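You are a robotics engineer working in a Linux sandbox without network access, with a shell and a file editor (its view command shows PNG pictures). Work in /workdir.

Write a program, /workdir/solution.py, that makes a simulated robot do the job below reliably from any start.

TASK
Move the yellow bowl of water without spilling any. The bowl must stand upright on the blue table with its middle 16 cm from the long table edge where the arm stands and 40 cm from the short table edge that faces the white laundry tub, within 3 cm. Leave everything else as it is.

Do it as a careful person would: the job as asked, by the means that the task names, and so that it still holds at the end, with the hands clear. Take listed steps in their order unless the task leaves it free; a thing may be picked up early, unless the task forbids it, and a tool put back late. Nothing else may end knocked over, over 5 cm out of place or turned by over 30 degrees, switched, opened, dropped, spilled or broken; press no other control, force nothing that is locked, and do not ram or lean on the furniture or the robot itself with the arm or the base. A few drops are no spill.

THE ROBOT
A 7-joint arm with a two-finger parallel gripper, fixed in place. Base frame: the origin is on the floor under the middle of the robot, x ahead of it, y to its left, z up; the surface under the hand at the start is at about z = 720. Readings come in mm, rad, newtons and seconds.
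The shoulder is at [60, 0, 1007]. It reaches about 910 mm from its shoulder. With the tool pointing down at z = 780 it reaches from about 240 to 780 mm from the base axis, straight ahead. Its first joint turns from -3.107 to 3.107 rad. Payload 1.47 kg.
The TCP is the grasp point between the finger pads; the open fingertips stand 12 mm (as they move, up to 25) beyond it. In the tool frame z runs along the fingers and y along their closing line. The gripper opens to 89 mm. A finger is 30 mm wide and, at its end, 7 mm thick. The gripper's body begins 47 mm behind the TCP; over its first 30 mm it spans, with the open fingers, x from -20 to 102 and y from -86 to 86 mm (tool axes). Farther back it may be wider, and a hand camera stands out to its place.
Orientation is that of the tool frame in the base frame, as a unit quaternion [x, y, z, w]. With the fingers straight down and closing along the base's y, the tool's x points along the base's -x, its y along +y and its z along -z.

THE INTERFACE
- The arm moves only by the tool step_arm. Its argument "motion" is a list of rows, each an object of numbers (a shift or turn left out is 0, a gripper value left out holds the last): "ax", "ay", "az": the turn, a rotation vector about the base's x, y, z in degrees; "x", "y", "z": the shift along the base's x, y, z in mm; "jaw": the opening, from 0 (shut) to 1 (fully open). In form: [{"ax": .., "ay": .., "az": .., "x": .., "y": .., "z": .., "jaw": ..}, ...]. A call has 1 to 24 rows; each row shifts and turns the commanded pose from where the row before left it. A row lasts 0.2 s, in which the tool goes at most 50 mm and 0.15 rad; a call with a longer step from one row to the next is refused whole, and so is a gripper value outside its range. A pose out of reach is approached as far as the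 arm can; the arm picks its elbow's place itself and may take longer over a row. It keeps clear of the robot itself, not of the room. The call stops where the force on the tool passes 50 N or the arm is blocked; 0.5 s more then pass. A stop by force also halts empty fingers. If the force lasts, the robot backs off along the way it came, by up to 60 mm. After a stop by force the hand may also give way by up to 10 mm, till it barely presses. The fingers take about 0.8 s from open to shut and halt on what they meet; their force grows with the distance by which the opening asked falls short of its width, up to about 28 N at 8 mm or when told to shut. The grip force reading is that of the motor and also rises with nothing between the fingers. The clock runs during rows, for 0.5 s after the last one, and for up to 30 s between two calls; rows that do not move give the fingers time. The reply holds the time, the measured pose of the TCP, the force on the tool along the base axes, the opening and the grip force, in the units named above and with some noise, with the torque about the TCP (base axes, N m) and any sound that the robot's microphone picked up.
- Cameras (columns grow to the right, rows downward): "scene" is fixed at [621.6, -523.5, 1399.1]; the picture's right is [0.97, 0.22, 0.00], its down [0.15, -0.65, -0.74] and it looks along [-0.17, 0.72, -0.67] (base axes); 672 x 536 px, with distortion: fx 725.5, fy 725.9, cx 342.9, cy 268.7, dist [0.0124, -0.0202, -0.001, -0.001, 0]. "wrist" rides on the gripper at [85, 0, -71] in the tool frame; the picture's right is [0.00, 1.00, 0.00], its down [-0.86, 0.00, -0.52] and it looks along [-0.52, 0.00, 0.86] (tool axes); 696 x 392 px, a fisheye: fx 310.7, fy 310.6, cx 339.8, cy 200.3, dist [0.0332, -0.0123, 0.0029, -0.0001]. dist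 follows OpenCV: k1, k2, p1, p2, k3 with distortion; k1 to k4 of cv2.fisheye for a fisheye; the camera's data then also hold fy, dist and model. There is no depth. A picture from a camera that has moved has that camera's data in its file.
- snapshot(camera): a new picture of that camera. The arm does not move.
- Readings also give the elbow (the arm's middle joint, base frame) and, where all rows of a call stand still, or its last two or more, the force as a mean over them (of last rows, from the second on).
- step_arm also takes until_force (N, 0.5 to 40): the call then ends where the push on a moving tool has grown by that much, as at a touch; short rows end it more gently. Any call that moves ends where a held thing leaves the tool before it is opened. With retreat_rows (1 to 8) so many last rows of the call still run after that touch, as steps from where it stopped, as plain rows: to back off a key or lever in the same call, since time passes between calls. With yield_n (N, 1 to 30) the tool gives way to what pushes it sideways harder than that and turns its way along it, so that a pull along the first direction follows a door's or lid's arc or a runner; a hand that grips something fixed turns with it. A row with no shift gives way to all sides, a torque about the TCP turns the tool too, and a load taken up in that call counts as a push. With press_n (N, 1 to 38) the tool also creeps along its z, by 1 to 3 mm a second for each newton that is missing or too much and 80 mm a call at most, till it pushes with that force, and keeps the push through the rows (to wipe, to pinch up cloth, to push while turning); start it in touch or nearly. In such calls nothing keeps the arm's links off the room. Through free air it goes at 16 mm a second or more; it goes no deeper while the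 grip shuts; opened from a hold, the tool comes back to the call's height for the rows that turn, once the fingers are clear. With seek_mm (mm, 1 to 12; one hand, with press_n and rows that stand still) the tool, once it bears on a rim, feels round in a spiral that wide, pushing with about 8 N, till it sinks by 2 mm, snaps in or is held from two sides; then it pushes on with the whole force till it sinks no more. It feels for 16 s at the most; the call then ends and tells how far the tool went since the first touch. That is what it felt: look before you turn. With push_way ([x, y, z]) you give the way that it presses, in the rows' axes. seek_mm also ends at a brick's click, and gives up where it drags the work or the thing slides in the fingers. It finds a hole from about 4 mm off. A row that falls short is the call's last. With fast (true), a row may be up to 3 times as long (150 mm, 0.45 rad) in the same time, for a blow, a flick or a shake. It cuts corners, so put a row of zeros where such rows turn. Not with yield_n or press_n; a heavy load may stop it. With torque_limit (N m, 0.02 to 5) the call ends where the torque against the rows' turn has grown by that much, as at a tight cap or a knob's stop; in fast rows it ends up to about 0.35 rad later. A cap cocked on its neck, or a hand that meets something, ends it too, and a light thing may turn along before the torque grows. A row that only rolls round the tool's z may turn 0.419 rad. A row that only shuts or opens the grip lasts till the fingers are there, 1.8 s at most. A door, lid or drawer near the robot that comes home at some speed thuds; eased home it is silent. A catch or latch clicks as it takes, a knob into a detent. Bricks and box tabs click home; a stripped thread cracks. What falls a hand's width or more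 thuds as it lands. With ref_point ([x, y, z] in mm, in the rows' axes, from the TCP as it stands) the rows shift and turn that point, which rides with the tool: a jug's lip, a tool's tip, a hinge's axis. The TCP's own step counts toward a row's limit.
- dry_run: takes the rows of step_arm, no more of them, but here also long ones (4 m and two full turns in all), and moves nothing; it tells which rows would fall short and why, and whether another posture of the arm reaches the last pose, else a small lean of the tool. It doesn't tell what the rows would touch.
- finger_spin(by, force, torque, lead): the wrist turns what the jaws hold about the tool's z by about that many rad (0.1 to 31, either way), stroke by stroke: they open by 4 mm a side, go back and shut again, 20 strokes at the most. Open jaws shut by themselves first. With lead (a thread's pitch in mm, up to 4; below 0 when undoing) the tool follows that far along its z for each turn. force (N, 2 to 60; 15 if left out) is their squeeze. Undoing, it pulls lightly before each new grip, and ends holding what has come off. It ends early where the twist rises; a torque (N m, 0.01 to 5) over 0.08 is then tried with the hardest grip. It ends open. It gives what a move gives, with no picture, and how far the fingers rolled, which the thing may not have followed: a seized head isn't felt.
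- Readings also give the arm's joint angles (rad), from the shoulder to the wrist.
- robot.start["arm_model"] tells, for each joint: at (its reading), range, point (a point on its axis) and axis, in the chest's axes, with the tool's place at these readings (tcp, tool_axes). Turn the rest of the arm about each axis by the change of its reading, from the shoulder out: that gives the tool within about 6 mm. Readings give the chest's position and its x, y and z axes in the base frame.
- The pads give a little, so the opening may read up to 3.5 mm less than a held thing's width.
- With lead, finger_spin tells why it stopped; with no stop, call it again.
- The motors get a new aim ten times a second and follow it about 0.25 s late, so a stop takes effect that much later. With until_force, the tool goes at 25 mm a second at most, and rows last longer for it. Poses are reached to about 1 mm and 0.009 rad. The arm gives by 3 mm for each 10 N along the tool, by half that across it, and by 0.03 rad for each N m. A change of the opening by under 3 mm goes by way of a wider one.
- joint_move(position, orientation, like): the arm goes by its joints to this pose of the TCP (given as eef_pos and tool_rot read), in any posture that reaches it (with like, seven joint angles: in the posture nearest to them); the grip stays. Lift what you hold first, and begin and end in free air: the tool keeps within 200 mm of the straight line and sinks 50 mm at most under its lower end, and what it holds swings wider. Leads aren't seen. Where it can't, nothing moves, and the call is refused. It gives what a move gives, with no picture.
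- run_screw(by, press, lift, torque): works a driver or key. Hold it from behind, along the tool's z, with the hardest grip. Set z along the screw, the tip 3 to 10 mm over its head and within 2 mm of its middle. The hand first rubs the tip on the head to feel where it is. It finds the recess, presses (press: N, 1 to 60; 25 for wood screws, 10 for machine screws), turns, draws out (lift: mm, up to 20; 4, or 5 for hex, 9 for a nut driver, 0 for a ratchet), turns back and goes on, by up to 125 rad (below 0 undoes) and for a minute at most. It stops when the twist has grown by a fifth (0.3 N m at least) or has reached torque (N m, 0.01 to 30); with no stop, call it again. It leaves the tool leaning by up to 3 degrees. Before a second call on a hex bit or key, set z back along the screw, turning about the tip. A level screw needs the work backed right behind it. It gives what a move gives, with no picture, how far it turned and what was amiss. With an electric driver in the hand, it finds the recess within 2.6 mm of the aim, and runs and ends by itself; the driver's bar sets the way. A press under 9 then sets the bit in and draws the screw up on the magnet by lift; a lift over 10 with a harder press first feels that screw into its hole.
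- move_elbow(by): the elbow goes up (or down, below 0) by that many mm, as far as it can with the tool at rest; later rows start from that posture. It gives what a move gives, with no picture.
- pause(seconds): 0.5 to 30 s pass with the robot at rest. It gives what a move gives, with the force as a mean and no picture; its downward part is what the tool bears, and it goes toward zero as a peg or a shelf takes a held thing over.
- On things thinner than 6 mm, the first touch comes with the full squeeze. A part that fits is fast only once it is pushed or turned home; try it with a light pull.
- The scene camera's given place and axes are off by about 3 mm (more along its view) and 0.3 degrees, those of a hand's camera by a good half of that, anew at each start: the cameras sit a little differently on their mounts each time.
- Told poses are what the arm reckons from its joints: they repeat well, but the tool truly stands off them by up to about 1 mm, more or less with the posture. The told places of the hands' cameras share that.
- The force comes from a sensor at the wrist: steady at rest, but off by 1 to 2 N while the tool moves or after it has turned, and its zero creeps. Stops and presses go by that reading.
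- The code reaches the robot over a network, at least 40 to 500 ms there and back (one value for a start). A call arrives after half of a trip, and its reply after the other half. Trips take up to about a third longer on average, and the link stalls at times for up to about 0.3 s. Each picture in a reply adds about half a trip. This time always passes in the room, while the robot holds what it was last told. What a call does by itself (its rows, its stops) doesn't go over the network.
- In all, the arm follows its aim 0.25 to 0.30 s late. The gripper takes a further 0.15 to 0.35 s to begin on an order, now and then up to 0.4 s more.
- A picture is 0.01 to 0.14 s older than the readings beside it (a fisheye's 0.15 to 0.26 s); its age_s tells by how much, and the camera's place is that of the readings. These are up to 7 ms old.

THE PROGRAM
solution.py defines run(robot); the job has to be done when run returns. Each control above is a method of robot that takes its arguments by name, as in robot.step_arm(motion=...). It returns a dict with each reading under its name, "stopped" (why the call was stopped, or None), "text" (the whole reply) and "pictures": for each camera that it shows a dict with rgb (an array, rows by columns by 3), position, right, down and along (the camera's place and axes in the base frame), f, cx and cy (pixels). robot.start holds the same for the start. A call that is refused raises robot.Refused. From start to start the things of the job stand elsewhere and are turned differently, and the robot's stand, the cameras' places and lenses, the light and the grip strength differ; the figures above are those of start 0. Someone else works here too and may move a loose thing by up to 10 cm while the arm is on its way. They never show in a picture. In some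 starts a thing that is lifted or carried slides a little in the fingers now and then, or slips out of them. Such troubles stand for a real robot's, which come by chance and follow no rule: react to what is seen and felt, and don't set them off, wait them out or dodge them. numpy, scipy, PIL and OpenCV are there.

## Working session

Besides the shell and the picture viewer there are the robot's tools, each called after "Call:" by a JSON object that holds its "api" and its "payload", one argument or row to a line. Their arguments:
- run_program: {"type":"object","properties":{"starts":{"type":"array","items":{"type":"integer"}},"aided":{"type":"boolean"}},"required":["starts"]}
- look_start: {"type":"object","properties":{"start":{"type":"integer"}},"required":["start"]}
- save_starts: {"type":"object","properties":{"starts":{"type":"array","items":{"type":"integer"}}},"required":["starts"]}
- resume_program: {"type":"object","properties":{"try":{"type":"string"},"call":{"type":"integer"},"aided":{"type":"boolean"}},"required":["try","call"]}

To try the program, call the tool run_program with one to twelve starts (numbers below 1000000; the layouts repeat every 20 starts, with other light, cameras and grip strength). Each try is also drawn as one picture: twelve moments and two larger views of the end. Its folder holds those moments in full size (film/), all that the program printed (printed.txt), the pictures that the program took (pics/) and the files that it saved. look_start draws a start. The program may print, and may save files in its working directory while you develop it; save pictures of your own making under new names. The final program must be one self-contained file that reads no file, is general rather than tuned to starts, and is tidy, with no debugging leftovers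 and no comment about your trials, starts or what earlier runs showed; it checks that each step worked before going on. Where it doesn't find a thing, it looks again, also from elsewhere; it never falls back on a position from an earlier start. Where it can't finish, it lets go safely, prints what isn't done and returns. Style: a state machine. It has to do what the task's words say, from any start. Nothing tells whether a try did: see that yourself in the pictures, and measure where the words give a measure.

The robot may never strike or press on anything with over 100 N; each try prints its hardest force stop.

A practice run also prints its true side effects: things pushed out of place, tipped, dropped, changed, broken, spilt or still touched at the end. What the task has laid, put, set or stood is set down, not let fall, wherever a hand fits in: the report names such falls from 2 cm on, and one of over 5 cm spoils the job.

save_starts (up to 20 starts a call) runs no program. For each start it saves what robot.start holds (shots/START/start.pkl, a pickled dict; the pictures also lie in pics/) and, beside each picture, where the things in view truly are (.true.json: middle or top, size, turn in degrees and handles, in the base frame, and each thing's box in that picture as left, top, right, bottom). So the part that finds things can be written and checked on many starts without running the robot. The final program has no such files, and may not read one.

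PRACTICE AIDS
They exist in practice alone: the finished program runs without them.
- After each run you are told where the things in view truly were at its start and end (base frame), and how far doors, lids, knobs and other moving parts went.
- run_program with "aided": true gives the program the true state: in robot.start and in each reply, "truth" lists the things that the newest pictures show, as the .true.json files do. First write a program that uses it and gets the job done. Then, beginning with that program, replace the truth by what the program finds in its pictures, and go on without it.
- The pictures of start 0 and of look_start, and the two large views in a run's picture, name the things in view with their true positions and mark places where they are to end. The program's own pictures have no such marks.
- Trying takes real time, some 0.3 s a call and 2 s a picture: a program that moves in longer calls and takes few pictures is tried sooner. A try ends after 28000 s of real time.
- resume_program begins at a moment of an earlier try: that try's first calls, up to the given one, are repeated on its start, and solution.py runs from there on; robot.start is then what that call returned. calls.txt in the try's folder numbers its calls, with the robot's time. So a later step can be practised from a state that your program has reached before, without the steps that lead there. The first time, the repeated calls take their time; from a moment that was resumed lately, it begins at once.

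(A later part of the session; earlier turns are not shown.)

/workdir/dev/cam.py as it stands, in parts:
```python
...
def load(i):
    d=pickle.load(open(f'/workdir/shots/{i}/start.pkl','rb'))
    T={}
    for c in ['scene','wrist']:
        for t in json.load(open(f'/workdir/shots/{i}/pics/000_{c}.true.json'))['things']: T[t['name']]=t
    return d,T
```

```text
survey [3.8, [520.4, 59.9, 1080.1], [0.2, -0.2, -0.2], 88.8, 0.1, [0.251, 0.284, -0.18, 1.328, 0.079, 1.881, -3.058]] [580.0, -85.0, 758.0] 0 169.0
pre [10.1, [539.7, -197.0, 850.8], [0.2, 0.2, -0.1], 44.5, 0.1, [-1.569, 0.785, 1.19, 1.943, -0.354, 0.949, -3.06]] [580.0, -85.0, 758.0] 0 169.0
in [12.9, [550.9, -166.2, 778.4], [0.1, -0.1, -0.3], 44.5, 0.1, [-1.51, 1.0, 1.154, 1.984, -0.641, 0.827, -2.871]] [580.0, -85.0, 758.0] 0 169.0
shut [15.4, [550.8, -166.2, 778.0], [0.2, 0.2, 0.0], 6.8, 25.6, [-1.506, 0.997, 1.15, 1.984, -0.644, 0.826, -2.868]] [582.0, -86.0, 760.0] 2 168.0
up [17.9, [551.1, -165.9, 803.5], [0.3, 0.1, -1.9], 6.8, 26.3, [-1.538, 0.977, 1.208, 1.974, -0.6, 0.883, -2.885]] [581.0, -85.0, 787.0] 3 168.0
m1 [21.5, [421.3, -165.8, 804.0], [0.4, 0.1, -1.8], 6.8, 26.0, [-2.056, 0.983, 1.422, 2.382, -0.74, 0.885, -2.878]] [452.0, -86.0, 787.0] 3 168.0
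m2 [29.5, [449.1, 134.3, 803.8], [0.1, 0.2, -2.0], 7.2, 26.3, [-1.34, 0.894, 1.4, 2.485, -0.808, 0.628, -2.468]] [451.0, 220.0, 787.0] 3 -172.0
STOP stopped in row 15: the force on the tool changed by as much as was asked; the commanded pose now lies on the row's line, as far along as the tool got
time: 33.6
eef_pos: [449.2, 134.1, 777.3]
tool_rot: [0.0, 0.976, 0.217, 0.0]
contact_force: [-0.8, -0.2, -0.3]
wrist_torque: [-0.11, -0.01, -0.01]
finger_gap: 7.2
grip_force: 25.6
joint angles: [-1.272, 0.901, 1.292, 2.48, -0.866, 0.564, -2.457]
elbow: [177.9, -212.9, 1178.0]
joints allow a turn about the tool's z of: [6.283, -0.698]
chest position: [-0.1, 0.0, 1007.0]
chest axes: [[1.0, 0.0, 0.0], [0.0, 1.0, 0.0], [0.0, 0.0, 1.0]]
stopped in row 15: the force on the tool changed by as much as was asked; the commanded pose now lies on the row's line, as far along as the tool got
down [33.6, [449.2, 134.1, 777.3], [-0.8, -0.2, -0.3], 7.2, 25.6, [-1.272, 0.901, 1.292, 2.48, -0.866, 0.564, -2.457]] [451.0, 220.0, 761.0] 3 -172.0
end [38.6, [448.8, 96.9, 859.6], [0.1, 0.3, -0.1], 44.8, 0.2, [-1.567, 0.935, 1.628, 2.473, -0.7, 0.831, -2.559]] [451.0, 220.0, 758.0] 0 -172.0

start 5: the program ran to its end; ended at 38 s after 24 calls; force stops 0; side effects: none; picture: runs/004_start5/film.png
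truly, at the start (base frame, mm): water bowl middle [624.0, -86.0, 758.0], turned -11.0 degrees; cleaner spray trigger middle [570.0, 260.0, 900.0], turned to -0.0 degrees (shut 0.0, open 20.0); bar of soap middle [560.0, 105.0, 735.0], turned -90.0 degrees; cleaner spray middle [570.0, 230.0, 832.0], turned -90.0 degrees; small scrubbing brush middle [670.0, 110.0, 737.0], turned -90.0 degrees
truly, at the end (base frame, mm): water bowl middle [403.0, 219.0, 758.0], turned 6.0 degrees; bar of soap middle [560.0, 105.0, 735.0], turned -90.0 degrees; cleaner spray middle [570.0, 230.0, 832.0], turned -90.0 degrees; small scrubbing brush middle [670.0, 110.0, 737.0], turned -90.0 degrees; trainer middle [675.0, 385.0, 777.0], turned -177.0 degrees; brown polish lid middle [800.0, 130.0, 738.0], turned 80.0 degrees; brown polish tin middle [800.0, 130.0, 729.0], turned 80.0 degrees; sponge middle [800.0, 15.0, 736.0]; black polish lid middle [800.0, 230.0, 738.0], turned 100.0 degrees; black polish tin middle [800.0, 230.0, 729.0], turned 100.0 degrees
truly, parts that move: cleaner spray trigger turns from 0 (shut) to 20 (open) degrees: -0 at the start, -0 to -0 on the way, -0 at the end
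survey [2.3, [520.1, 59.5, 1080.0], [0.6, -0.1, -0.4], 88.8, 0.1, [2.361, -0.627, -1.775, 1.307, -0.445, 1.977, -2.628]] [624.0, -86.0, 758.0] 0 -11.0
pre [8.1, [582.2, -198.6, 850.4], [0.0, 0.1, -0.2], 44.1, 0.0, [1.655, -1.026, -1.864, 1.758, -0.606, 1.073, -2.878]] [624.0, -86.0, 758.0] 0 -11.0
in [10.7, [595.2, -166.6, 778.8], [0.1, 0.2, 0.1], 44.1, 0.0, [1.758, -1.108, -1.984, 1.792, -0.689, 0.925, -2.838]] [624.0, -86.0, 758.0] 0 -11.0
shut [13.2, [595.4, -166.9, 778.3], [0.0, 0.2, 0.2], 6.9, 27.6, [1.759, -1.108, -1.984, 1.792, -0.693, 0.922, -2.838]] [627.0, -87.0, 761.0] 2 -13.0
up [15.5, [595.0, -166.9, 803.9], [-0.2, 0.1, -2.0], 6.9, 27.9, [1.73, -1.079, -1.937, 1.799, -0.667, 0.956, -2.827]] [628.0, -87.0, 788.0] 3 -14.0
m1 [20.9, [371.5, -167.0, 803.7], [0.0, 0.4, -1.8], 6.9, 27.8, [0.871, -1.033, -1.644, 2.506, -0.806, 0.941, -2.897]] [404.0, -87.0, 787.0] 3 -14.0
m2 [28.6, [399.5, 133.6, 803.3], [-0.3, -0.1, -1.8], 6.9, 27.8, [1.639, -0.874, -1.655, 2.656, -0.866, 0.588, -2.417]] [403.0, 220.0, 786.0] 3 6.0
STOP stopped in row 15: the force on the tool changed by as much as was asked; the commanded pose now lies on the row's line, as far along as the tool got
time: 32.5
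eef_pos: [399.6, 133.4, 777.9]
tool_rot: [0.0, 0.976, 0.217, 0.001]
contact_force: [-0.1, 0.2, -2.0]
wrist_torque: [-0.18, 0.0, 0.0]
finger_gap: 6.9
grip_force: 28.1
joint angles: [1.724, -0.864, -1.784, 2.648, -0.925, 0.515, -2.405]
elbow: [145.8, -219.1, 1189.0]
joints allow a turn about the tool's z of: [6.283, -0.873]
chest position: [-0.2, -0.0, 1006.8]
chest axes: [[1.0, 0.0, 0.0], [0.0, 1.0, 0.0], [0.0, 0.0, 1.0]]
stopped in row 15: the force on the tool changed by as much as was asked; the commanded pose now lies on the row's line, as far along as the tool got
down [32.5, [399.6, 133.4, 777.9], [-0.1, 0.2, -2.0], 6.9, 28.1, [1.724, -0.864, -1.784, 2.648, -0.925, 0.515, -2.405]] [403.0, 220.0, 761.0] 3 6.0
end [37.4, [399.4, 95.2, 860.0], [-0.4, 0.2, -0.2], 44.4, 0.0, [1.391, -0.977, -1.398, 2.634, -0.73, 0.846, -2.522]] [403.0, 219.0, 758.0] 0 6.0

start 6: the program ran to its end; ended at 34 s after 23 calls; force stops 0; side effects: none; picture: runs/004_start6/film.png
truly, at the start (base frame, mm): water bowl middle [463.0, -14.0, 758.0], turned 84.0 degrees; cleaner spray trigger middle [620.0, 260.0, 900.0], turned to -0.0 degrees (shut 0.0, open 20.0); bar of soap middle [610.0, 105.0, 735.0], turned -90.0 degrees; cleaner spray middle [620.0, 230.0, 832.0], turned -90.0 degrees; small scrubbing brush middle [720.0, 110.0, 737.0], turned -90.0 degrees
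truly, at the end (base frame, mm): water bowl middle [452.0, 217.0, 758.0], turned 103.0 degrees; bar of soap middle [610.0, 105.0, 735.0], turned -90.0 degrees; cleaner spray middle [620.0, 230.0, 832.0], turned -90.0 degrees; cleaner spray trigger middle [620.0, 260.0, 900.0], turned to -0.0 degrees (shut 0.0, open 20.0); small scrubbing brush middle [720.0, 110.0, 737.0], turned -90.0 degrees; trainer middle [725.0, 385.0, 777.0], turned -177.0 degrees; brown polish lid middle [850.0, 130.0, 738.0], turned 80.0 degrees; brown polish tin middle [850.0, 130.0, 729.0], turned 80.0 degrees; sponge middle [850.0, 15.0, 736.0]; black polish lid middle [850.0, 230.0, 738.0], turned 100.0 degrees; black polish tin middle [850.0, 230.0, 729.0], turned 100.0 degrees
truly, parts that move: cleaner spray trigger turns from 0 (shut) to 20 (open) degrees: -0 at the start, -0 to -0 on the way, -0 at the end
survey [2.5, [520.5, 60.3, 1080.3], [0.4, 0.3, -0.8], 88.8, 0.0, [2.365, -0.653, -1.752, 1.293, -0.463, 1.993, -2.608]] [463.0, -14.0, 758.0] 0 84.0
pre [8.4, [421.3, -126.8, 850.5], [0.1, -0.1, 0.1], 44.0, 0.1, [1.014, -1.016, -1.524, 2.449, -0.731, 0.965, -2.747]] [463.0, -14.0, 758.0] 0 84.0
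in [11.4, [433.9, -94.7, 777.3], [0.2, 0.1, 0.3], 44.0, 0.0, [1.22, -1.007, -1.787, 2.48, -0.892, 0.745, -2.663]] [463.0, -14.0, 758.0] 0 84.0
shut [13.9, [433.8, -94.8, 777.0], [0.1, 0.2, 0.3], 4.3, 19.5, [1.222, -1.002, -1.787, 2.482, -0.895, 0.744, -2.66]] [463.0, -15.0, 761.0] 2 83.0
up [16.5, [433.7, -95.1, 802.4], [0.3, 0.2, -1.8], 4.3, 19.2, [1.169, -1.002, -1.693, 2.48, -0.833, 0.81, -2.672]] [463.0, -15.0, 787.0] 3 83.0
m1 [18.0, [420.7, -94.1, 802.8], [0.5, 0.0, -1.5], 4.3, 19.5, [1.11, -1.002, -1.674, 2.525, -0.84, 0.803, -2.674]] [451.0, -15.0, 788.0] 3 83.0
m2 [23.8, [450.5, 133.1, 801.9], [0.3, 0.3, -1.9], 4.3, 19.3, [1.798, -0.955, -1.738, 2.47, -0.878, 0.674, -2.421]] [451.0, 218.0, 787.0] 3 103.0
STOP stopped in row 15: the force on the tool changed by as much as was asked; the commanded pose now lies on the row's line, as far along as the tool got
time: 27.9
eef_pos: [450.7, 133.3, 776.7]
tool_rot: [0.0, 0.976, 0.216, -0.002]
contact_force: [-0.6, 0.1, -0.4]
wrist_torque: [-0.06, -0.03, 0.0]
finger_gap: 4.3
grip_force: 19.4
joint angles: [1.857, -0.963, -1.836, 2.463, -0.937, 0.614, -2.409]
elbow: [179.0, -223.9, 1163.1]
joints allow a turn about the tool's z of: [6.283, -0.698]
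chest position: [-0.2, -0.1, 1006.9]
chest axes: [[1.0, 0.0, 0.0], [0.0, 1.0, 0.0], [0.0, 0.0, 1.0]]
stopped in row 15: the force on the tool changed by as much as was asked; the commanded pose now lies on the row's line, as far along as the tool got
down [27.9, [450.7, 133.3, 776.7], [-0.6, 0.1, -0.4], 4.3, 19.4, [1.857, -0.963, -1.836, 2.463, -0.937, 0.614, -2.409]] [452.0, 218.0, 761.0] 3 103.0
end [33.0, [450.6, 94.6, 858.4], [-0.1, 0.0, 0.0], 44.0, 0.0, [1.583, -0.99, -1.517, 2.459, -0.757, 0.869, -2.527]] [452.0, 217.0, 758.0] 0 103.0

start 7: the program ran to its end; ended at 43 s after 24 calls; force stops 0; side effects: none; picture: runs/004_start7/film.png
truly, at the start (base frame, mm): water bowl middle [634.0, -125.0, 758.0], turned 82.0 degrees; cleaner spray middle [570.0, 180.0, 832.0], turned -90.0 degrees; bar of soap middle [560.0, 55.0, 735.0], turned -90.0 degrees; trainer middle [675.0, 335.0, 777.0], turned -177.0 degrees; trainer middle [678.0, 452.0, 777.0], turned 180.0 degrees; small scrubbing brush middle [670.0, 60.0, 737.0], turned -90.0 degrees
truly, at the end (base frame, mm): water bowl middle [399.0, 170.0, 758.0], turned 103.0 degrees; bar of soap middle [560.0, 55.0, 735.0], turned -90.0 degrees; cleaner spray middle [570.0, 180.0, 832.0], turned -90.0 degrees; small scrubbing brush middle [670.0, 60.0, 737.0], turned -90.0 degrees; trainer middle [675.0, 335.0, 777.0], turned -177.0 degrees; brown polish lid middle [800.0, 80.0, 738.0], turned 80.0 degrees; brown polish tin middle [800.0, 80.0, 729.0], turned 80.0 degrees; sponge middle [800.0, -35.0, 736.0]; black polish lid middle [800.0, 180.0, 738.0], turned 100.0 degrees; black polish tin middle [800.0, 180.0, 729.0], turned 100.0 degrees
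truly, parts that move: cleaner spray trigger turns from 0 (shut) to 20 (open) degrees: -0 at the start, -0 to -0 on the way, -0 at the end
survey [4.2, [520.1, 60.7, 1080.4], [0.0, -0.2, -0.3], 88.8, 0.0, [0.237, 0.283, -0.159, 1.33, 0.072, 1.881, -3.06]] [634.0, -125.0, 758.0] 0 82.0
pre [11.1, [592.8, -236.7, 850.0], [-0.3, -0.4, 0.2], 44.0, 0.0, [-1.37, 0.922, 1.087, 1.627, -0.401, 1.075, -3.063]] [634.0, -125.0, 758.0] 0 82.0
in [14.5, [605.2, -206.3, 778.0], [0.0, -0.1, 0.1], 44.0, 0.0, [-1.333, 1.093, 1.086, 1.669, -0.597, 0.958, -2.95]] [634.0, -125.0, 758.0] 0 82.0
shut [17.1, [604.8, -206.0, 777.8], [0.2, 0.1, -0.1], 3.9, 25.8, [-1.337, 1.091, 1.086, 1.676, -0.6, 0.953, -2.953]] [633.0, -125.0, 761.0] 2 83.0
up [19.4, [604.9, -206.7, 803.8], [-0.2, -0.1, -1.9], 3.9, 25.1, [-1.358, 1.058, 1.124, 1.672, -0.569, 0.991, -2.955]] [633.0, -126.0, 788.0] 3 83.0
m1 [25.2, [369.8, -205.5, 804.3], [-0.1, -0.7, -1.9], 3.9, 24.9, [-2.264, 1.101, 1.48, 2.402, -0.834, 1.038, -2.944]] [398.0, -125.0, 787.0] 3 83.0
m2 [32.9, [400.3, 84.9, 803.7], [0.0, 0.1, -2.5], 3.9, 25.4, [-1.665, 1.005, 1.51, 2.642, -0.922, 0.747, -2.499]] [399.0, 170.0, 787.0] 3 103.0
STOP stopped in row 15: the force on the tool changed by as much as was asked; the commanded pose now lies on the row's line, as far along as the tool got
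time: 36.8
eef_pos: [400.0, 84.8, 777.7]
tool_rot: [0.001, 0.977, 0.215, -0.001]
contact_force: [0.2, -0.1, -1.2]
wrist_torque: [-0.18, 0.02, 0.01]
finger_gap: 3.9
grip_force: 25.1
joint angles: [-1.599, 0.991, 1.398, 2.637, -0.995, 0.675, -2.485]
elbow: [105.0, -251.0, 1159.9]
joints allow a turn about the tool's z of: [6.283, -0.698]
chest position: [0.1, 0.1, 1007.0]
chest axes: [[1.0, 0.0, 0.0], [0.0, 1.0, 0.0], [0.0, 0.0, 1.0]]
stopped in row 15: the force on the tool changed by as much as was asked; the commanded pose now lies on the row's line, as far along as the tool got
down [36.8, [400.0, 84.8, 777.7], [0.2, -0.1, -1.2], 3.9, 25.1, [-1.599, 0.991, 1.398, 2.637, -0.995, 0.675, -2.485]] [399.0, 170.0, 761.0] 2 103.0
end [42.0, [399.4, 46.1, 859.8], [-0.2, -0.6, 0.2], 44.0, 0.1, [-1.869, 1.079, 1.737, 2.615, -0.784, 0.963, -2.602]] [399.0, 170.0, 758.0] 0 103.0

start 8: the program ran to its end; ended at 40 s after 25 calls; force stops 0; side effects: none; picture: runs/004_start8/film.png
truly, at the start (base frame, mm): water bowl middle [750.0, -124.0, 758.0], turned 87.0 degrees; cleaner spray trigger middle [670.0, 210.0, 900.0], turned to -0.0 degrees (shut 0.0, open 20.0); cleaner spray middle [670.0, 180.0, 832.0], turned -90.0 degrees; bar of soap middle [660.0, 55.0, 735.0], turned -90.0 degrees; small scrubbing brush middle [770.0, 60.0, 737.0], turned -90.0 degrees
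truly, at the end (base frame, mm): water bowl middle [504.0, 180.0, 758.0], turned 107.0 degrees; bar of soap middle [660.0, 55.0, 735.0], turned -90.0 degrees; cleaner spray middle [670.0, 180.0, 832.0], turned -90.0 degrees; cleaner spray trigger middle [670.0, 210.0, 900.0], turned to -0.0 degrees (shut 0.0, open 20.0); small scrubbing brush middle [770.0, 60.0, 737.0], turned -90.0 degrees; trainer middle [775.0, 335.0, 777.0], turned -177.0 degrees; brown polish lid middle [900.0, 80.0, 738.0], turned 80.0 degrees; brown polish tin middle [900.0, 80.0, 729.0], turned 80.0 degrees; sponge middle [900.0, -35.0, 736.0]; black polish lid middle [900.0, 180.0, 738.0], turned 100.0 degrees; black polish tin middle [900.0, 180.0, 729.0], turned 100.0 degrees
truly, parts that move: cleaner spray trigger turns from 0 (shut) to 20 (open) degrees: -0 at the start, -0 to -0 on the way, -0 at the end
survey [2.9, [520.2, 59.2, 1079.5], [0.4, -0.4, -0.2], 89.0, 0.0, [2.37, -0.602, -1.808, 1.311, -0.422, 1.967, -2.642]] [750.0, -124.0, 758.0] 0 87.0
pre [9.6, [709.0, -236.0, 849.8], [0.0, -0.1, 0.0], 44.2, 0.1, [2.213, -1.258, -2.021, 0.892, -0.609, 1.37, -3.011]] [750.0, -124.0, 758.0] 0 87.0
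in [12.4, [720.1, -204.8, 777.2], [0.0, -0.8, -0.1], 44.2, 0.1, [2.227, -1.33, -2.079, 0.998, -0.634, 1.197, -2.986]] [750.0, -124.0, 758.0] 0 87.0
shut [14.9, [720.2, -204.8, 777.0], [0.1, 0.2, -0.1], 4.5, 27.3, [2.229, -1.328, -2.08, 1.0, -0.635, 1.197, -2.985]] [753.0, -126.0, 761.0] 2 84.0
up [17.5, [720.3, -205.6, 803.4], [0.2, 0.0, -2.1], 4.5, 26.5, [2.224, -1.302, -2.053, 0.983, -0.618, 1.244, -2.979]] [754.0, -126.0, 789.0] 3 84.0
m1 [24.4, [470.3, -204.8, 804.6], [1.3, -1.0, 2.7], 8.0, 28.7, [1.265, -1.065, -1.787, 2.14, -0.749, 0.977, -2.89]] [509.0, -116.0, 758.0] 0 86.0
m2 [32.4, [501.4, 82.1, 804.6], [0.0, -2.7, 8.8], 8.0, 27.2, [1.801, -1.019, -1.77, 2.295, -0.838, 0.796, -2.581]] [505.0, 179.0, 758.0] 0 107.0
STOP stopped in row 2: the force on the tool changed by as much as was asked; the commanded pose now lies on the row's line, as far along as the tool got
time: 34.0
eef_pos: [500.9, 82.0, 804.5]
tool_rot: [-0.005, 0.976, 0.217, 0.002]
contact_force: [0.2, -0.6, 0.9]
wrist_torque: [0.15, 0.03, -0.01]
finger_gap: 8.0
grip_force: 27.8
joint angles: [1.796, -1.025, -1.768, 2.297, -0.836, 0.794, -2.587]
elbow: [167.0, -237.7, 1150.0]
joints allow a turn about the tool's z of: [6.283, -0.698]
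chest position: [-0.1, -0.1, 1007.0]
chest axes: [[1.0, 0.0, 0.0], [0.0, 1.0, 0.0], [0.0, 0.0, 1.0]]
stopped in row 2: the force on the tool changed by as much as was asked; the commanded pose now lies on the row's line, as far along as the tool got
down [34.0, [500.9, 82.0, 804.5], [0.2, -0.6, 0.9], 8.0, 27.8, [1.796, -1.025, -1.768, 2.297, -0.836, 0.794, -2.587]] [504.0, 180.0, 758.0] 0 107.0
end [39.2, [500.4, 45.5, 886.3], [-0.2, 0.4, 0.5], 44.5, 0.1, [1.621, -1.002, -1.529, 2.244, -0.686, 1.018, -2.651]] [504.0, 180.0, 758.0] 0 107.0

start 9: the program ran to its end; ended at 36 s after 24 calls; force stops 0; side effects: none; picture: runs/004_start9/film.png
truly, at the start (base frame, mm): water bowl middle [566.0, -96.0, 758.0], turned 81.0 degrees; bar of soap middle [610.0, 105.0, 735.0], turned -90.0 degrees; small scrubbing brush middle [720.0, 110.0, 737.0], turned -90.0 degrees; cleaner spray middle [620.0, 230.0, 832.0], turned -90.0 degrees; cleaner spray trigger middle [620.0, 260.0, 900.0], turned to -0.0 degrees (shut 0.0, open 20.0); sponge middle [850.0, 15.0, 736.0]; polish dauber middle [900.0, -105.0, 739.0], turned -100.0 degrees
truly, at the end (base frame, mm): water bowl middle [452.0, 225.0, 758.0], turned 103.0 degrees; bar of soap middle [610.0, 105.0, 735.0], turned -90.0 degrees; cleaner spray middle [620.0, 230.0, 832.0], turned -90.0 degrees; cleaner spray trigger middle [620.0, 260.0, 900.0], turned to -0.0 degrees (shut 0.0, open 20.0); small scrubbing brush middle [720.0, 110.0, 737.0], turned -90.0 degrees; trainer middle [725.0, 385.0, 777.0], turned -177.0 degrees; brown polish lid middle [850.0, 130.0, 738.0], turned 80.0 degrees; brown polish tin middle [850.0, 130.0, 729.0], turned 80.0 degrees; sponge middle [850.0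, 15.0, 736.0]; black polish lid middle [850.0, 230.0, 738.0], turned 100.0 degrees; black polish tin middle [850.0, 230.0, 729.0], turned 100.0 degrees
truly, parts that move: cleaner spray trigger turns from 0 (shut) to 20 (open) degrees: -0 at the start, -0 to -0 on the way, -0 at the end
survey [3.9, [520.6, 58.8, 1081.8], [-0.1, -0.6, 0.3], 88.8, 0.1, [0.77, 0.393, -0.89, 1.314, 0.272, 1.922, 3.054]] [566.0, -96.0, 758.0] 0 81.0
pre [10.9, [525.5, -206.6, 849.0], [0.7, 0.2, 0.8], 43.9, 0.0, [0.175, 0.515, -0.867, 1.922, 0.874, 1.208, 2.365]] [566.0, -96.0, 758.0] 0 81.0
in [13.3, [536.5, -177.5, 777.7], [0.6, 0.1, 1.2], 43.9, 0.0, [0.183, 0.641, -0.782, 1.963, 1.03, 1.093, 2.295]] [566.0, -96.0, 758.0] 0 81.0
shut [15.7, [536.5, -177.4, 777.4], [0.4, 0.1, 0.8], 4.1, 26.6, [0.187, 0.641, -0.784, 1.965, 1.028, 1.089, 2.299]] [564.0, -96.0, 761.0] 2 83.0
up [17.8, [536.8, -177.8, 802.8], [0.6, 0.3, -1.3], 5.5, 27.4, [0.204, 0.588, -0.813, 1.962, 0.977, 1.121, 2.339]] [566.0, -93.0, 763.0] 3 83.0
m1 [21.0, [419.9, -177.5, 803.7], [1.3, -0.1, 1.3], 5.5, 27.0, [0.297, 0.293, -0.962, 2.347, 0.84, 0.974, 2.218]] [455.0, -94.0, 761.0] 3 82.0
m2 [28.8, [449.1, 132.7, 803.9], [0.2, -1.4, 1.9], 5.5, 27.0, [0.859, 0.134, -0.679, 2.477, 0.895, 0.682, 2.58]] [453.0, 224.0, 761.0] 3 103.0
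STOP stopped in row 6: the force on the tool changed by as much as was asked; the commanded pose now lies on the row's line, as far along as the tool got
time: 30.6
eef_pos: [448.7, 132.7, 796.8]
tool_rot: [-0.001, 0.976, 0.22, -0.003]
contact_force: [-0.2, 0.0, 1.3]
wrist_torque: [0.13, 0.09, -0.02]
finger_gap: 6.0
grip_force: 27.4
joint angles: [0.846, 0.162, -0.667, 2.468, 0.93, 0.691, 2.552]
elbow: [143.0, 44.0, 1289.9]
joints allow a turn about the tool's z of: [0.524, -5.585]
chest position: [-0.0, -0.1, 1007.1]
chest axes: [[1.0, 0.0, 0.0], [0.0, 1.0, 0.0], [0.0, 0.0, 1.0]]
stopped in row 6: the force on the tool changed by as much as was asked; the commanded pose now lies on the row's line, as far along as the tool got
down [30.6, [448.7, 132.7, 796.8], [-0.2, 0.0, 1.3], 6.0, 27.4, [0.846, 0.162, -0.667, 2.468, 0.93, 0.691, 2.552]] [452.0, 225.0, 759.0] 0 103.0
end [35.5, [448.7, 94.7, 879.0], [0.0, 0.0, 0.2], 43.9, 0.1, [0.778, -0.138, -0.721, 2.475, 0.487, 0.806, 2.852]] [452.0, 225.0, 758.0] 0 103.0

start 10: the program ran to its end; ended at 39 s after 24 calls; force stops 0; side effects: none; picture: runs/004_start10/film.png
truly, at the start (base frame, mm): water bowl middle [638.0, -37.0, 758.0], turned -175.0 degrees; cleaner spray middle [670.0, 280.0, 832.0], turned -90.0 degrees; bar of soap middle [660.0, 155.0, 735.0], turned -90.0 degrees
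truly, at the end (base frame, mm): water bowl middle [500.0, 268.0, 758.0], turned -154.0 degrees; bar of soap middle [660.0, 155.0, 735.0], turned -90.0 degrees; cleaner spray middle [670.0, 280.0, 832.0], turned -90.0 degrees; small scrubbing brush middle [770.0, 160.0, 737.0], turned -90.0 degrees; trainer middle [775.0, 435.0, 777.0], turned -177.0 degrees; brown polish lid middle [900.0, 180.0, 738.0], turned 80.0 degrees; brown polish tin middle [900.0, 180.0, 729.0], turned 80.0 degrees; sponge middle [900.0, 65.0, 736.0]; black polish lid middle [900.0, 280.0, 738.0], turned 100.0 degrees; black polish tin middle [900.0, 280.0, 729.0], turned 100.0 degrees
truly, parts that move: cleaner spray trigger turns from 0 (shut) to 20 (open) degrees: -0 at the start, -0 to -0 on the way, -0 at the end
survey [3.6, [520.7, 60.5, 1081.6], [0.1, 0.5, -0.3], 88.9, 0.1, [0.241, 0.281, -0.168, 1.33, 0.077, 1.88, -3.061]] [638.0, -37.0, 758.0] 0 -175.0
pre [9.4, [595.7, -150.4, 849.5], [-0.7, 0.1, -0.5], 44.1, 0.1, [-1.258, 0.716, 0.993, 1.84, -0.19, 0.894, -3.06]] [638.0, -37.0, 758.0] 0 -175.0
in [12.0, [608.8, -117.3, 778.1], [-0.8, 0.1, -0.4], 44.1, 0.1, [-1.22, 0.934, 1.005, 1.861, -0.461, 0.761, -2.887]] [638.0, -37.0, 758.0] 0 -175.0
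shut [14.6, [608.7, -117.6, 777.7], [-0.7, 0.0, -0.4], 3.9, 26.2, [-1.218, 0.93, 1.004, 1.862, -0.463, 0.759, -2.883]] [638.0, -37.0, 761.0] 2 -174.0
up [17.0, [609.2, -117.9, 803.9], [-0.7, 0.0, -2.6], 3.9, 26.3, [-1.251, 0.897, 1.052, 1.862, -0.429, 0.801, -2.89]] [638.0, -37.0, 788.0] 3 -174.0
m1 [20.8, [469.8, -117.2, 804.0], [-0.7, 0.0, -2.4], 3.9, 26.5, [-1.817, 0.862, 1.349, 2.351, -0.621, 0.749, -2.824]] [498.0, -37.0, 787.0] 3 -174.0
m2 [28.7, [501.1, 183.0, 803.4], [-0.7, -0.2, -2.3], 3.9, 26.8, [-1.018, 0.838, 1.257, 2.29, -0.682, 0.585, -2.475]] [500.0, 269.0, 787.0] 2 -154.0
STOP stopped in row 15: the force on the tool changed by as much as was asked; the commanded pose now lies on the row's line, as far along as the tool got
time: 32.8
eef_pos: [500.8, 183.1, 777.5]
tool_rot: [-0.001, 0.976, 0.219, 0.002]
contact_force: [0.0, 0.2, -0.2]
wrist_torque: [-0.1, -0.04, -0.01]
finger_gap: 4.3
grip_force: 26.1
joint angles: [-0.965, 0.871, 1.169, 2.286, -0.728, 0.525, -2.471]
elbow: [235.0, -168.1, 1179.9]
joints allow a turn about the tool's z of: [6.283, -0.873]
chest position: [0.1, 0.4, 1006.9]
chest axes: [[1.0, 0.0, 0.0], [0.0, 1.0, 0.0], [0.0, 0.0, 1.0]]
stopped in row 15: the force on the tool changed by as much as was asked; the commanded pose now lies on the row's line, as far along as the tool got
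down [32.8, [500.8, 183.1, 777.5], [0.0, 0.2, -0.2], 4.3, 26.1, [-0.965, 0.871, 1.169, 2.286, -0.728, 0.525, -2.471]] [500.0, 269.0, 761.0] 3 -154.0
end [37.9, [500.9, 145.4, 859.4], [-0.1, 0.2, -0.1], 44.1, 0.1, [-1.25, 0.833, 1.471, 2.29, -0.588, 0.756, -2.562]] [500.0, 268.0, 758.0] 0 -154.0

start 11: the program ran to its end; ended at 48 s after 24 calls; force stops 0; side effects: none; picture: runs/004_start11/film.png
truly, at the start (base frame, mm): water bowl middle [565.0, -94.0, 758.0], turned 79.0 degrees; cleaner spray trigger middle [620.0, 260.0, 900.0], turned to -0.0 degrees (shut 0.0, open 20.0); cleaner spray middle [620.0, 230.0, 832.0], turned -90.0 degrees; bar of soap middle [610.0, 105.0, 735.0], turned -90.0 degrees; trainer middle [725.0, 385.0, 777.0], turned -177.0 degrees; small scrubbing brush middle [720.0, 110.0, 737.0], turned -90.0 degrees; trainer middle [728.0, 502.0, 777.0], turned 180.0 degrees
truly, at the end (base frame, mm): water bowl middle [448.0, 218.0, 758.0], turned 102.0 degrees; bar of soap middle [610.0, 105.0, 735.0], turned -90.0 degrees; cleaner spray middle [620.0, 230.0, 832.0], turned -90.0 degrees; cleaner spray trigger middle [620.0, 260.0, 900.0], turned to -0.0 degrees (shut 0.0, open 20.0); small scrubbing brush middle [720.0, 110.0, 737.0], turned -90.0 degrees; trainer middle [725.0, 385.0, 777.0], turned -177.0 degrees; brown polish lid middle [850.0, 130.0, 738.0], turned 80.0 degrees; brown polish tin middle [850.0, 130.0, 729.0], turned 80.0 degrees; black polish lid middle [850.0, 230.0, 738.0], turned 100.0 degrees; black polish tin middle [850.0, 230.0, 729.0], turned 100.0 degrees
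truly, parts that move: cleaner spray trigger turns from 0 (shut) to 20 (open) degrees: -0 at the start, -0 to -0 on the way, -0 at the end
survey [4.1, [519.9, 60.6, 1080.7], [0.0, 0.2, 0.3], 88.8, 0.0, [0.23, 0.279, -0.15, 1.333, 0.07, 1.88, -3.06]] [565.0, -94.0, 758.0] 0 79.0
pre [12.3, [524.0, -207.7, 850.6], [0.1, 0.1, 0.3], 44.0, 0.0, [-1.644, 0.803, 1.23, 1.972, -0.386, 0.96, -3.06]] [565.0, -94.0, 758.0] 0 79.0
in [15.9, [535.7, -174.3, 777.1], [0.5, -0.5, 0.3], 44.0, 0.0, [-1.574, 1.023, 1.182, 2.011, -0.672, 0.85, -2.875]] [565.0, -94.0, 758.0] 0 79.0
shut [19.1, [535.6, -174.4, 776.8], [0.0, 0.1, 0.4], 4.4, 23.7, [-1.571, 1.021, 1.18, 2.011, -0.675, 0.853, -2.876]] [561.0, -93.0, 761.0] 3 83.0
up [22.2, [535.1, -174.8, 802.6], [0.1, 0.0, -2.0], 4.4, 23.7, [-1.611, 0.988, 1.237, 2.021, -0.641, 0.881, -2.875]] [562.0, -93.0, 787.0] 3 82.0
m1 [26.4, [420.0, -173.8, 803.0], [0.1, 0.2, -1.5], 4.4, 23.6, [-2.056, 0.993, 1.415, 2.361, -0.74, 0.908, -2.899]] [446.0, -92.0, 788.0] 3 83.0
m2 [35.4, [451.4, 132.4, 802.9], [0.0, -0.2, -1.8], 4.4, 23.5, [-1.335, 0.895, 1.395, 2.477, -0.812, 0.634, -2.463]] [448.0, 218.0, 787.0] 3 102.0
STOP stopped in row 15: the force on the tool changed by as much as was asked; the commanded pose now lies on the row's line, as far along as the tool got
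time: 40.1
eef_pos: [451.0, 132.1, 776.9]
tool_rot: [-0.002, 0.976, 0.217, 0.0]
contact_force: [-0.2, 0.3, -1.7]
wrist_torque: [-0.2, -0.04, -0.02]
finger_gap: 4.4
grip_force: 23.5
joint angles: [-1.274, 0.909, 1.29, 2.471, -0.869, 0.574, -2.464]
elbow: [178.9, -214.9, 1175.0]
joints allow a turn about the tool's z of: [6.283, -0.698]
chest position: [-0.1, 0.0, 1007.0]
chest axes: [[1.0, 0.0, 0.0], [0.0, 1.0, 0.0], [0.0, 0.0, 1.0]]
stopped in row 15: the force on the tool changed by as much as was asked; the commanded pose now lies on the row's line, as far along as the tool got
down [40.1, [451.0, 132.1, 776.9], [-0.2, 0.3, -1.7], 4.4, 23.5, [-1.274, 0.909, 1.29, 2.471, -0.869, 0.574, -2.464]] [447.0, 218.0, 761.0] 3 103.0
end [46.4, [450.7, 94.9, 858.7], [-0.1, 0.1, 0.2], 44.0, 0.0, [-1.562, 0.941, 1.621, 2.463, -0.703, 0.838, -2.564]] [448.0, 218.0, 758.0] 0 102.0

start 12: the program ran to its end; ended at 43 s after 24 calls; force stops 0; side effects: none; picture: runs/004_start12/film.png
truly, at the start (base frame, mm): water bowl middle [676.0, -80.0, 758.0], turned -82.0 degrees; cleaner spray trigger middle [670.0, 260.0, 900.0], turned to -0.0 degrees (shut 0.0, open 20.0); cleaner spray middle [670.0, 230.0, 832.0], turned -90.0 degrees; bar of soap middle [660.0, 105.0, 735.0], turned -90.0 degrees
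truly, at the end (base frame, mm): water bowl middle [498.0, 219.0, 758.0], turned -60.0 degrees; bar of soap middle [660.0, 105.0, 735.0], turned -90.0 degrees; cleaner spray middle [670.0, 230.0, 832.0], turned -90.0 degrees; cleaner spray trigger middle [670.0, 260.0, 900.0], turned to -0.0 degrees (shut 0.0, open 20.0); small scrubbing brush middle [770.0, 110.0, 737.0], turned -90.0 degrees; trainer middle [775.0, 385.0, 777.0], turned -177.0 degrees; brown polish lid middle [900.0, 130.0, 738.0], turned 80.0 degrees; brown polish tin middle [900.0, 130.0, 729.0], turned 80.0 degrees; sponge middle [900.0, 15.0, 736.0]; black polish lid middle [900.0, 230.0, 738.0], turned 100.0 degrees; black polish tin middle [900.0, 230.0, 729.0], turned 100.0 degrees
truly, parts that move: cleaner spray trigger turns from 0 (shut) to 20 (open) degrees: -0 at the start, -0 to -0 on the way, -0 at the end
survey [3.5, [520.4, 59.5, 1079.5], [0.0, -0.1, 0.2], 88.9, 0.0, [0.25, 0.283, -0.175, 1.332, 0.072, 1.88, -3.065]] [676.0, -80.0, 758.0] 0 -82.0
pre [10.2, [635.5, -192.0, 850.5], [-0.2, -0.4, 0.6], 44.5, 0.0, [-1.148, 0.862, 0.934, 1.562, -0.265, 1.026, -3.061]] [676.0, -80.0, 758.0] 0 -82.0
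in [13.1, [646.4, -160.8, 776.9], [-0.1, 0.1, 0.5], 44.5, 0.0, [-1.127, 1.035, 0.958, 1.6, -0.45, 0.894, -2.958]] [676.0, -80.0, 758.0] 0 -82.0
shut [16.0, [646.4, -160.9, 776.9], [0.4, -0.1, 0.3], 7.0, 27.5, [-1.126, 1.033, 0.956, 1.602, -0.452, 0.892, -2.955]] [674.0, -80.0, 760.0] 2 -81.0
up [18.8, [646.2, -161.5, 802.7], [-0.2, 0.1, -1.7], 7.0, 27.5, [-1.147, 0.993, 0.99, 1.604, -0.429, 0.927, -2.953]] [674.0, -81.0, 786.0] 2 -81.0
m1 [23.7, [470.0, -160.5, 802.7], [0.5, -0.3, -2.1], 7.0, 28.1, [-1.85, 0.955, 1.339, 2.257, -0.677, 0.848, -2.869]] [498.0, -80.0, 786.0] 2 -81.0
m2 [31.9, [499.6, 132.8, 802.6], [0.2, 0.1, -1.8], 7.0, 28.1, [-1.189, 0.909, 1.311, 2.311, -0.742, 0.663, -2.541]] [497.0, 218.0, 786.0] 2 -61.0
STOP stopped in row 15: the force on the tool changed by as much as was asked; the commanded pose now lies on the row's line, as far along as the tool got
time: 36.3
eef_pos: [500.4, 132.9, 777.2]
tool_rot: [-0.001, 0.976, 0.217, -0.002]
contact_force: [0.2, -0.6, -1.4]
wrist_torque: [-0.11, 0.02, 0.01]
finger_gap: 7.0
grip_force: 28.1
joint angles: [-1.133, 0.934, 1.227, 2.299, -0.782, 0.62, -2.536]
elbow: [209.0, -201.9, 1167.0]
joints allow a turn about the tool's z of: [6.283, -0.698]
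chest position: [-0.2, -0.1, 1006.9]
chest axes: [[1.0, 0.0, 0.0], [0.0, 1.0, 0.0], [0.0, 0.0, 1.0]]
stopped in row 15: the force on the tool changed by as much as was asked; the commanded pose now lies on the row's line, as far along as the tool got
down [36.3, [500.4, 132.9, 777.2], [0.2, -0.6, -1.4], 7.0, 28.1, [-1.133, 0.934, 1.227, 2.299, -0.782, 0.62, -2.536]] [499.0, 218.0, 761.0] 2 -61.0
end [41.9, [499.7, 94.9, 859.6], [-0.2, 0.3, 0.2], 44.1, 0.0, [-1.389, 0.899, 1.51, 2.295, -0.639, 0.841, -2.623]] [498.0, 219.0, 758.0] 0 -60.0
```

```bash
cd /workdir; python3 -c "
import cv2,numpy as np,pickle,glob
def L(i,t): return pickle.load(open(glob.glob(f'runs/004_start{i}/s*_{t}.pkl')[0],'rb'))[0]['wrist']['rgb'][:,:,::-1]
s=[L(2,'survey'),L(7,'survey'),L(8,'survey'),L(8,'m1'),L(9,'up'),L(2,'m2')]
cv2.imwrite('/workdir/pics/w.png',np.vstack([np.hstack(s[:2]),np.hstack(s[2:4]),np.hstack(s[4:])]))"
```

```text
(no output)
```

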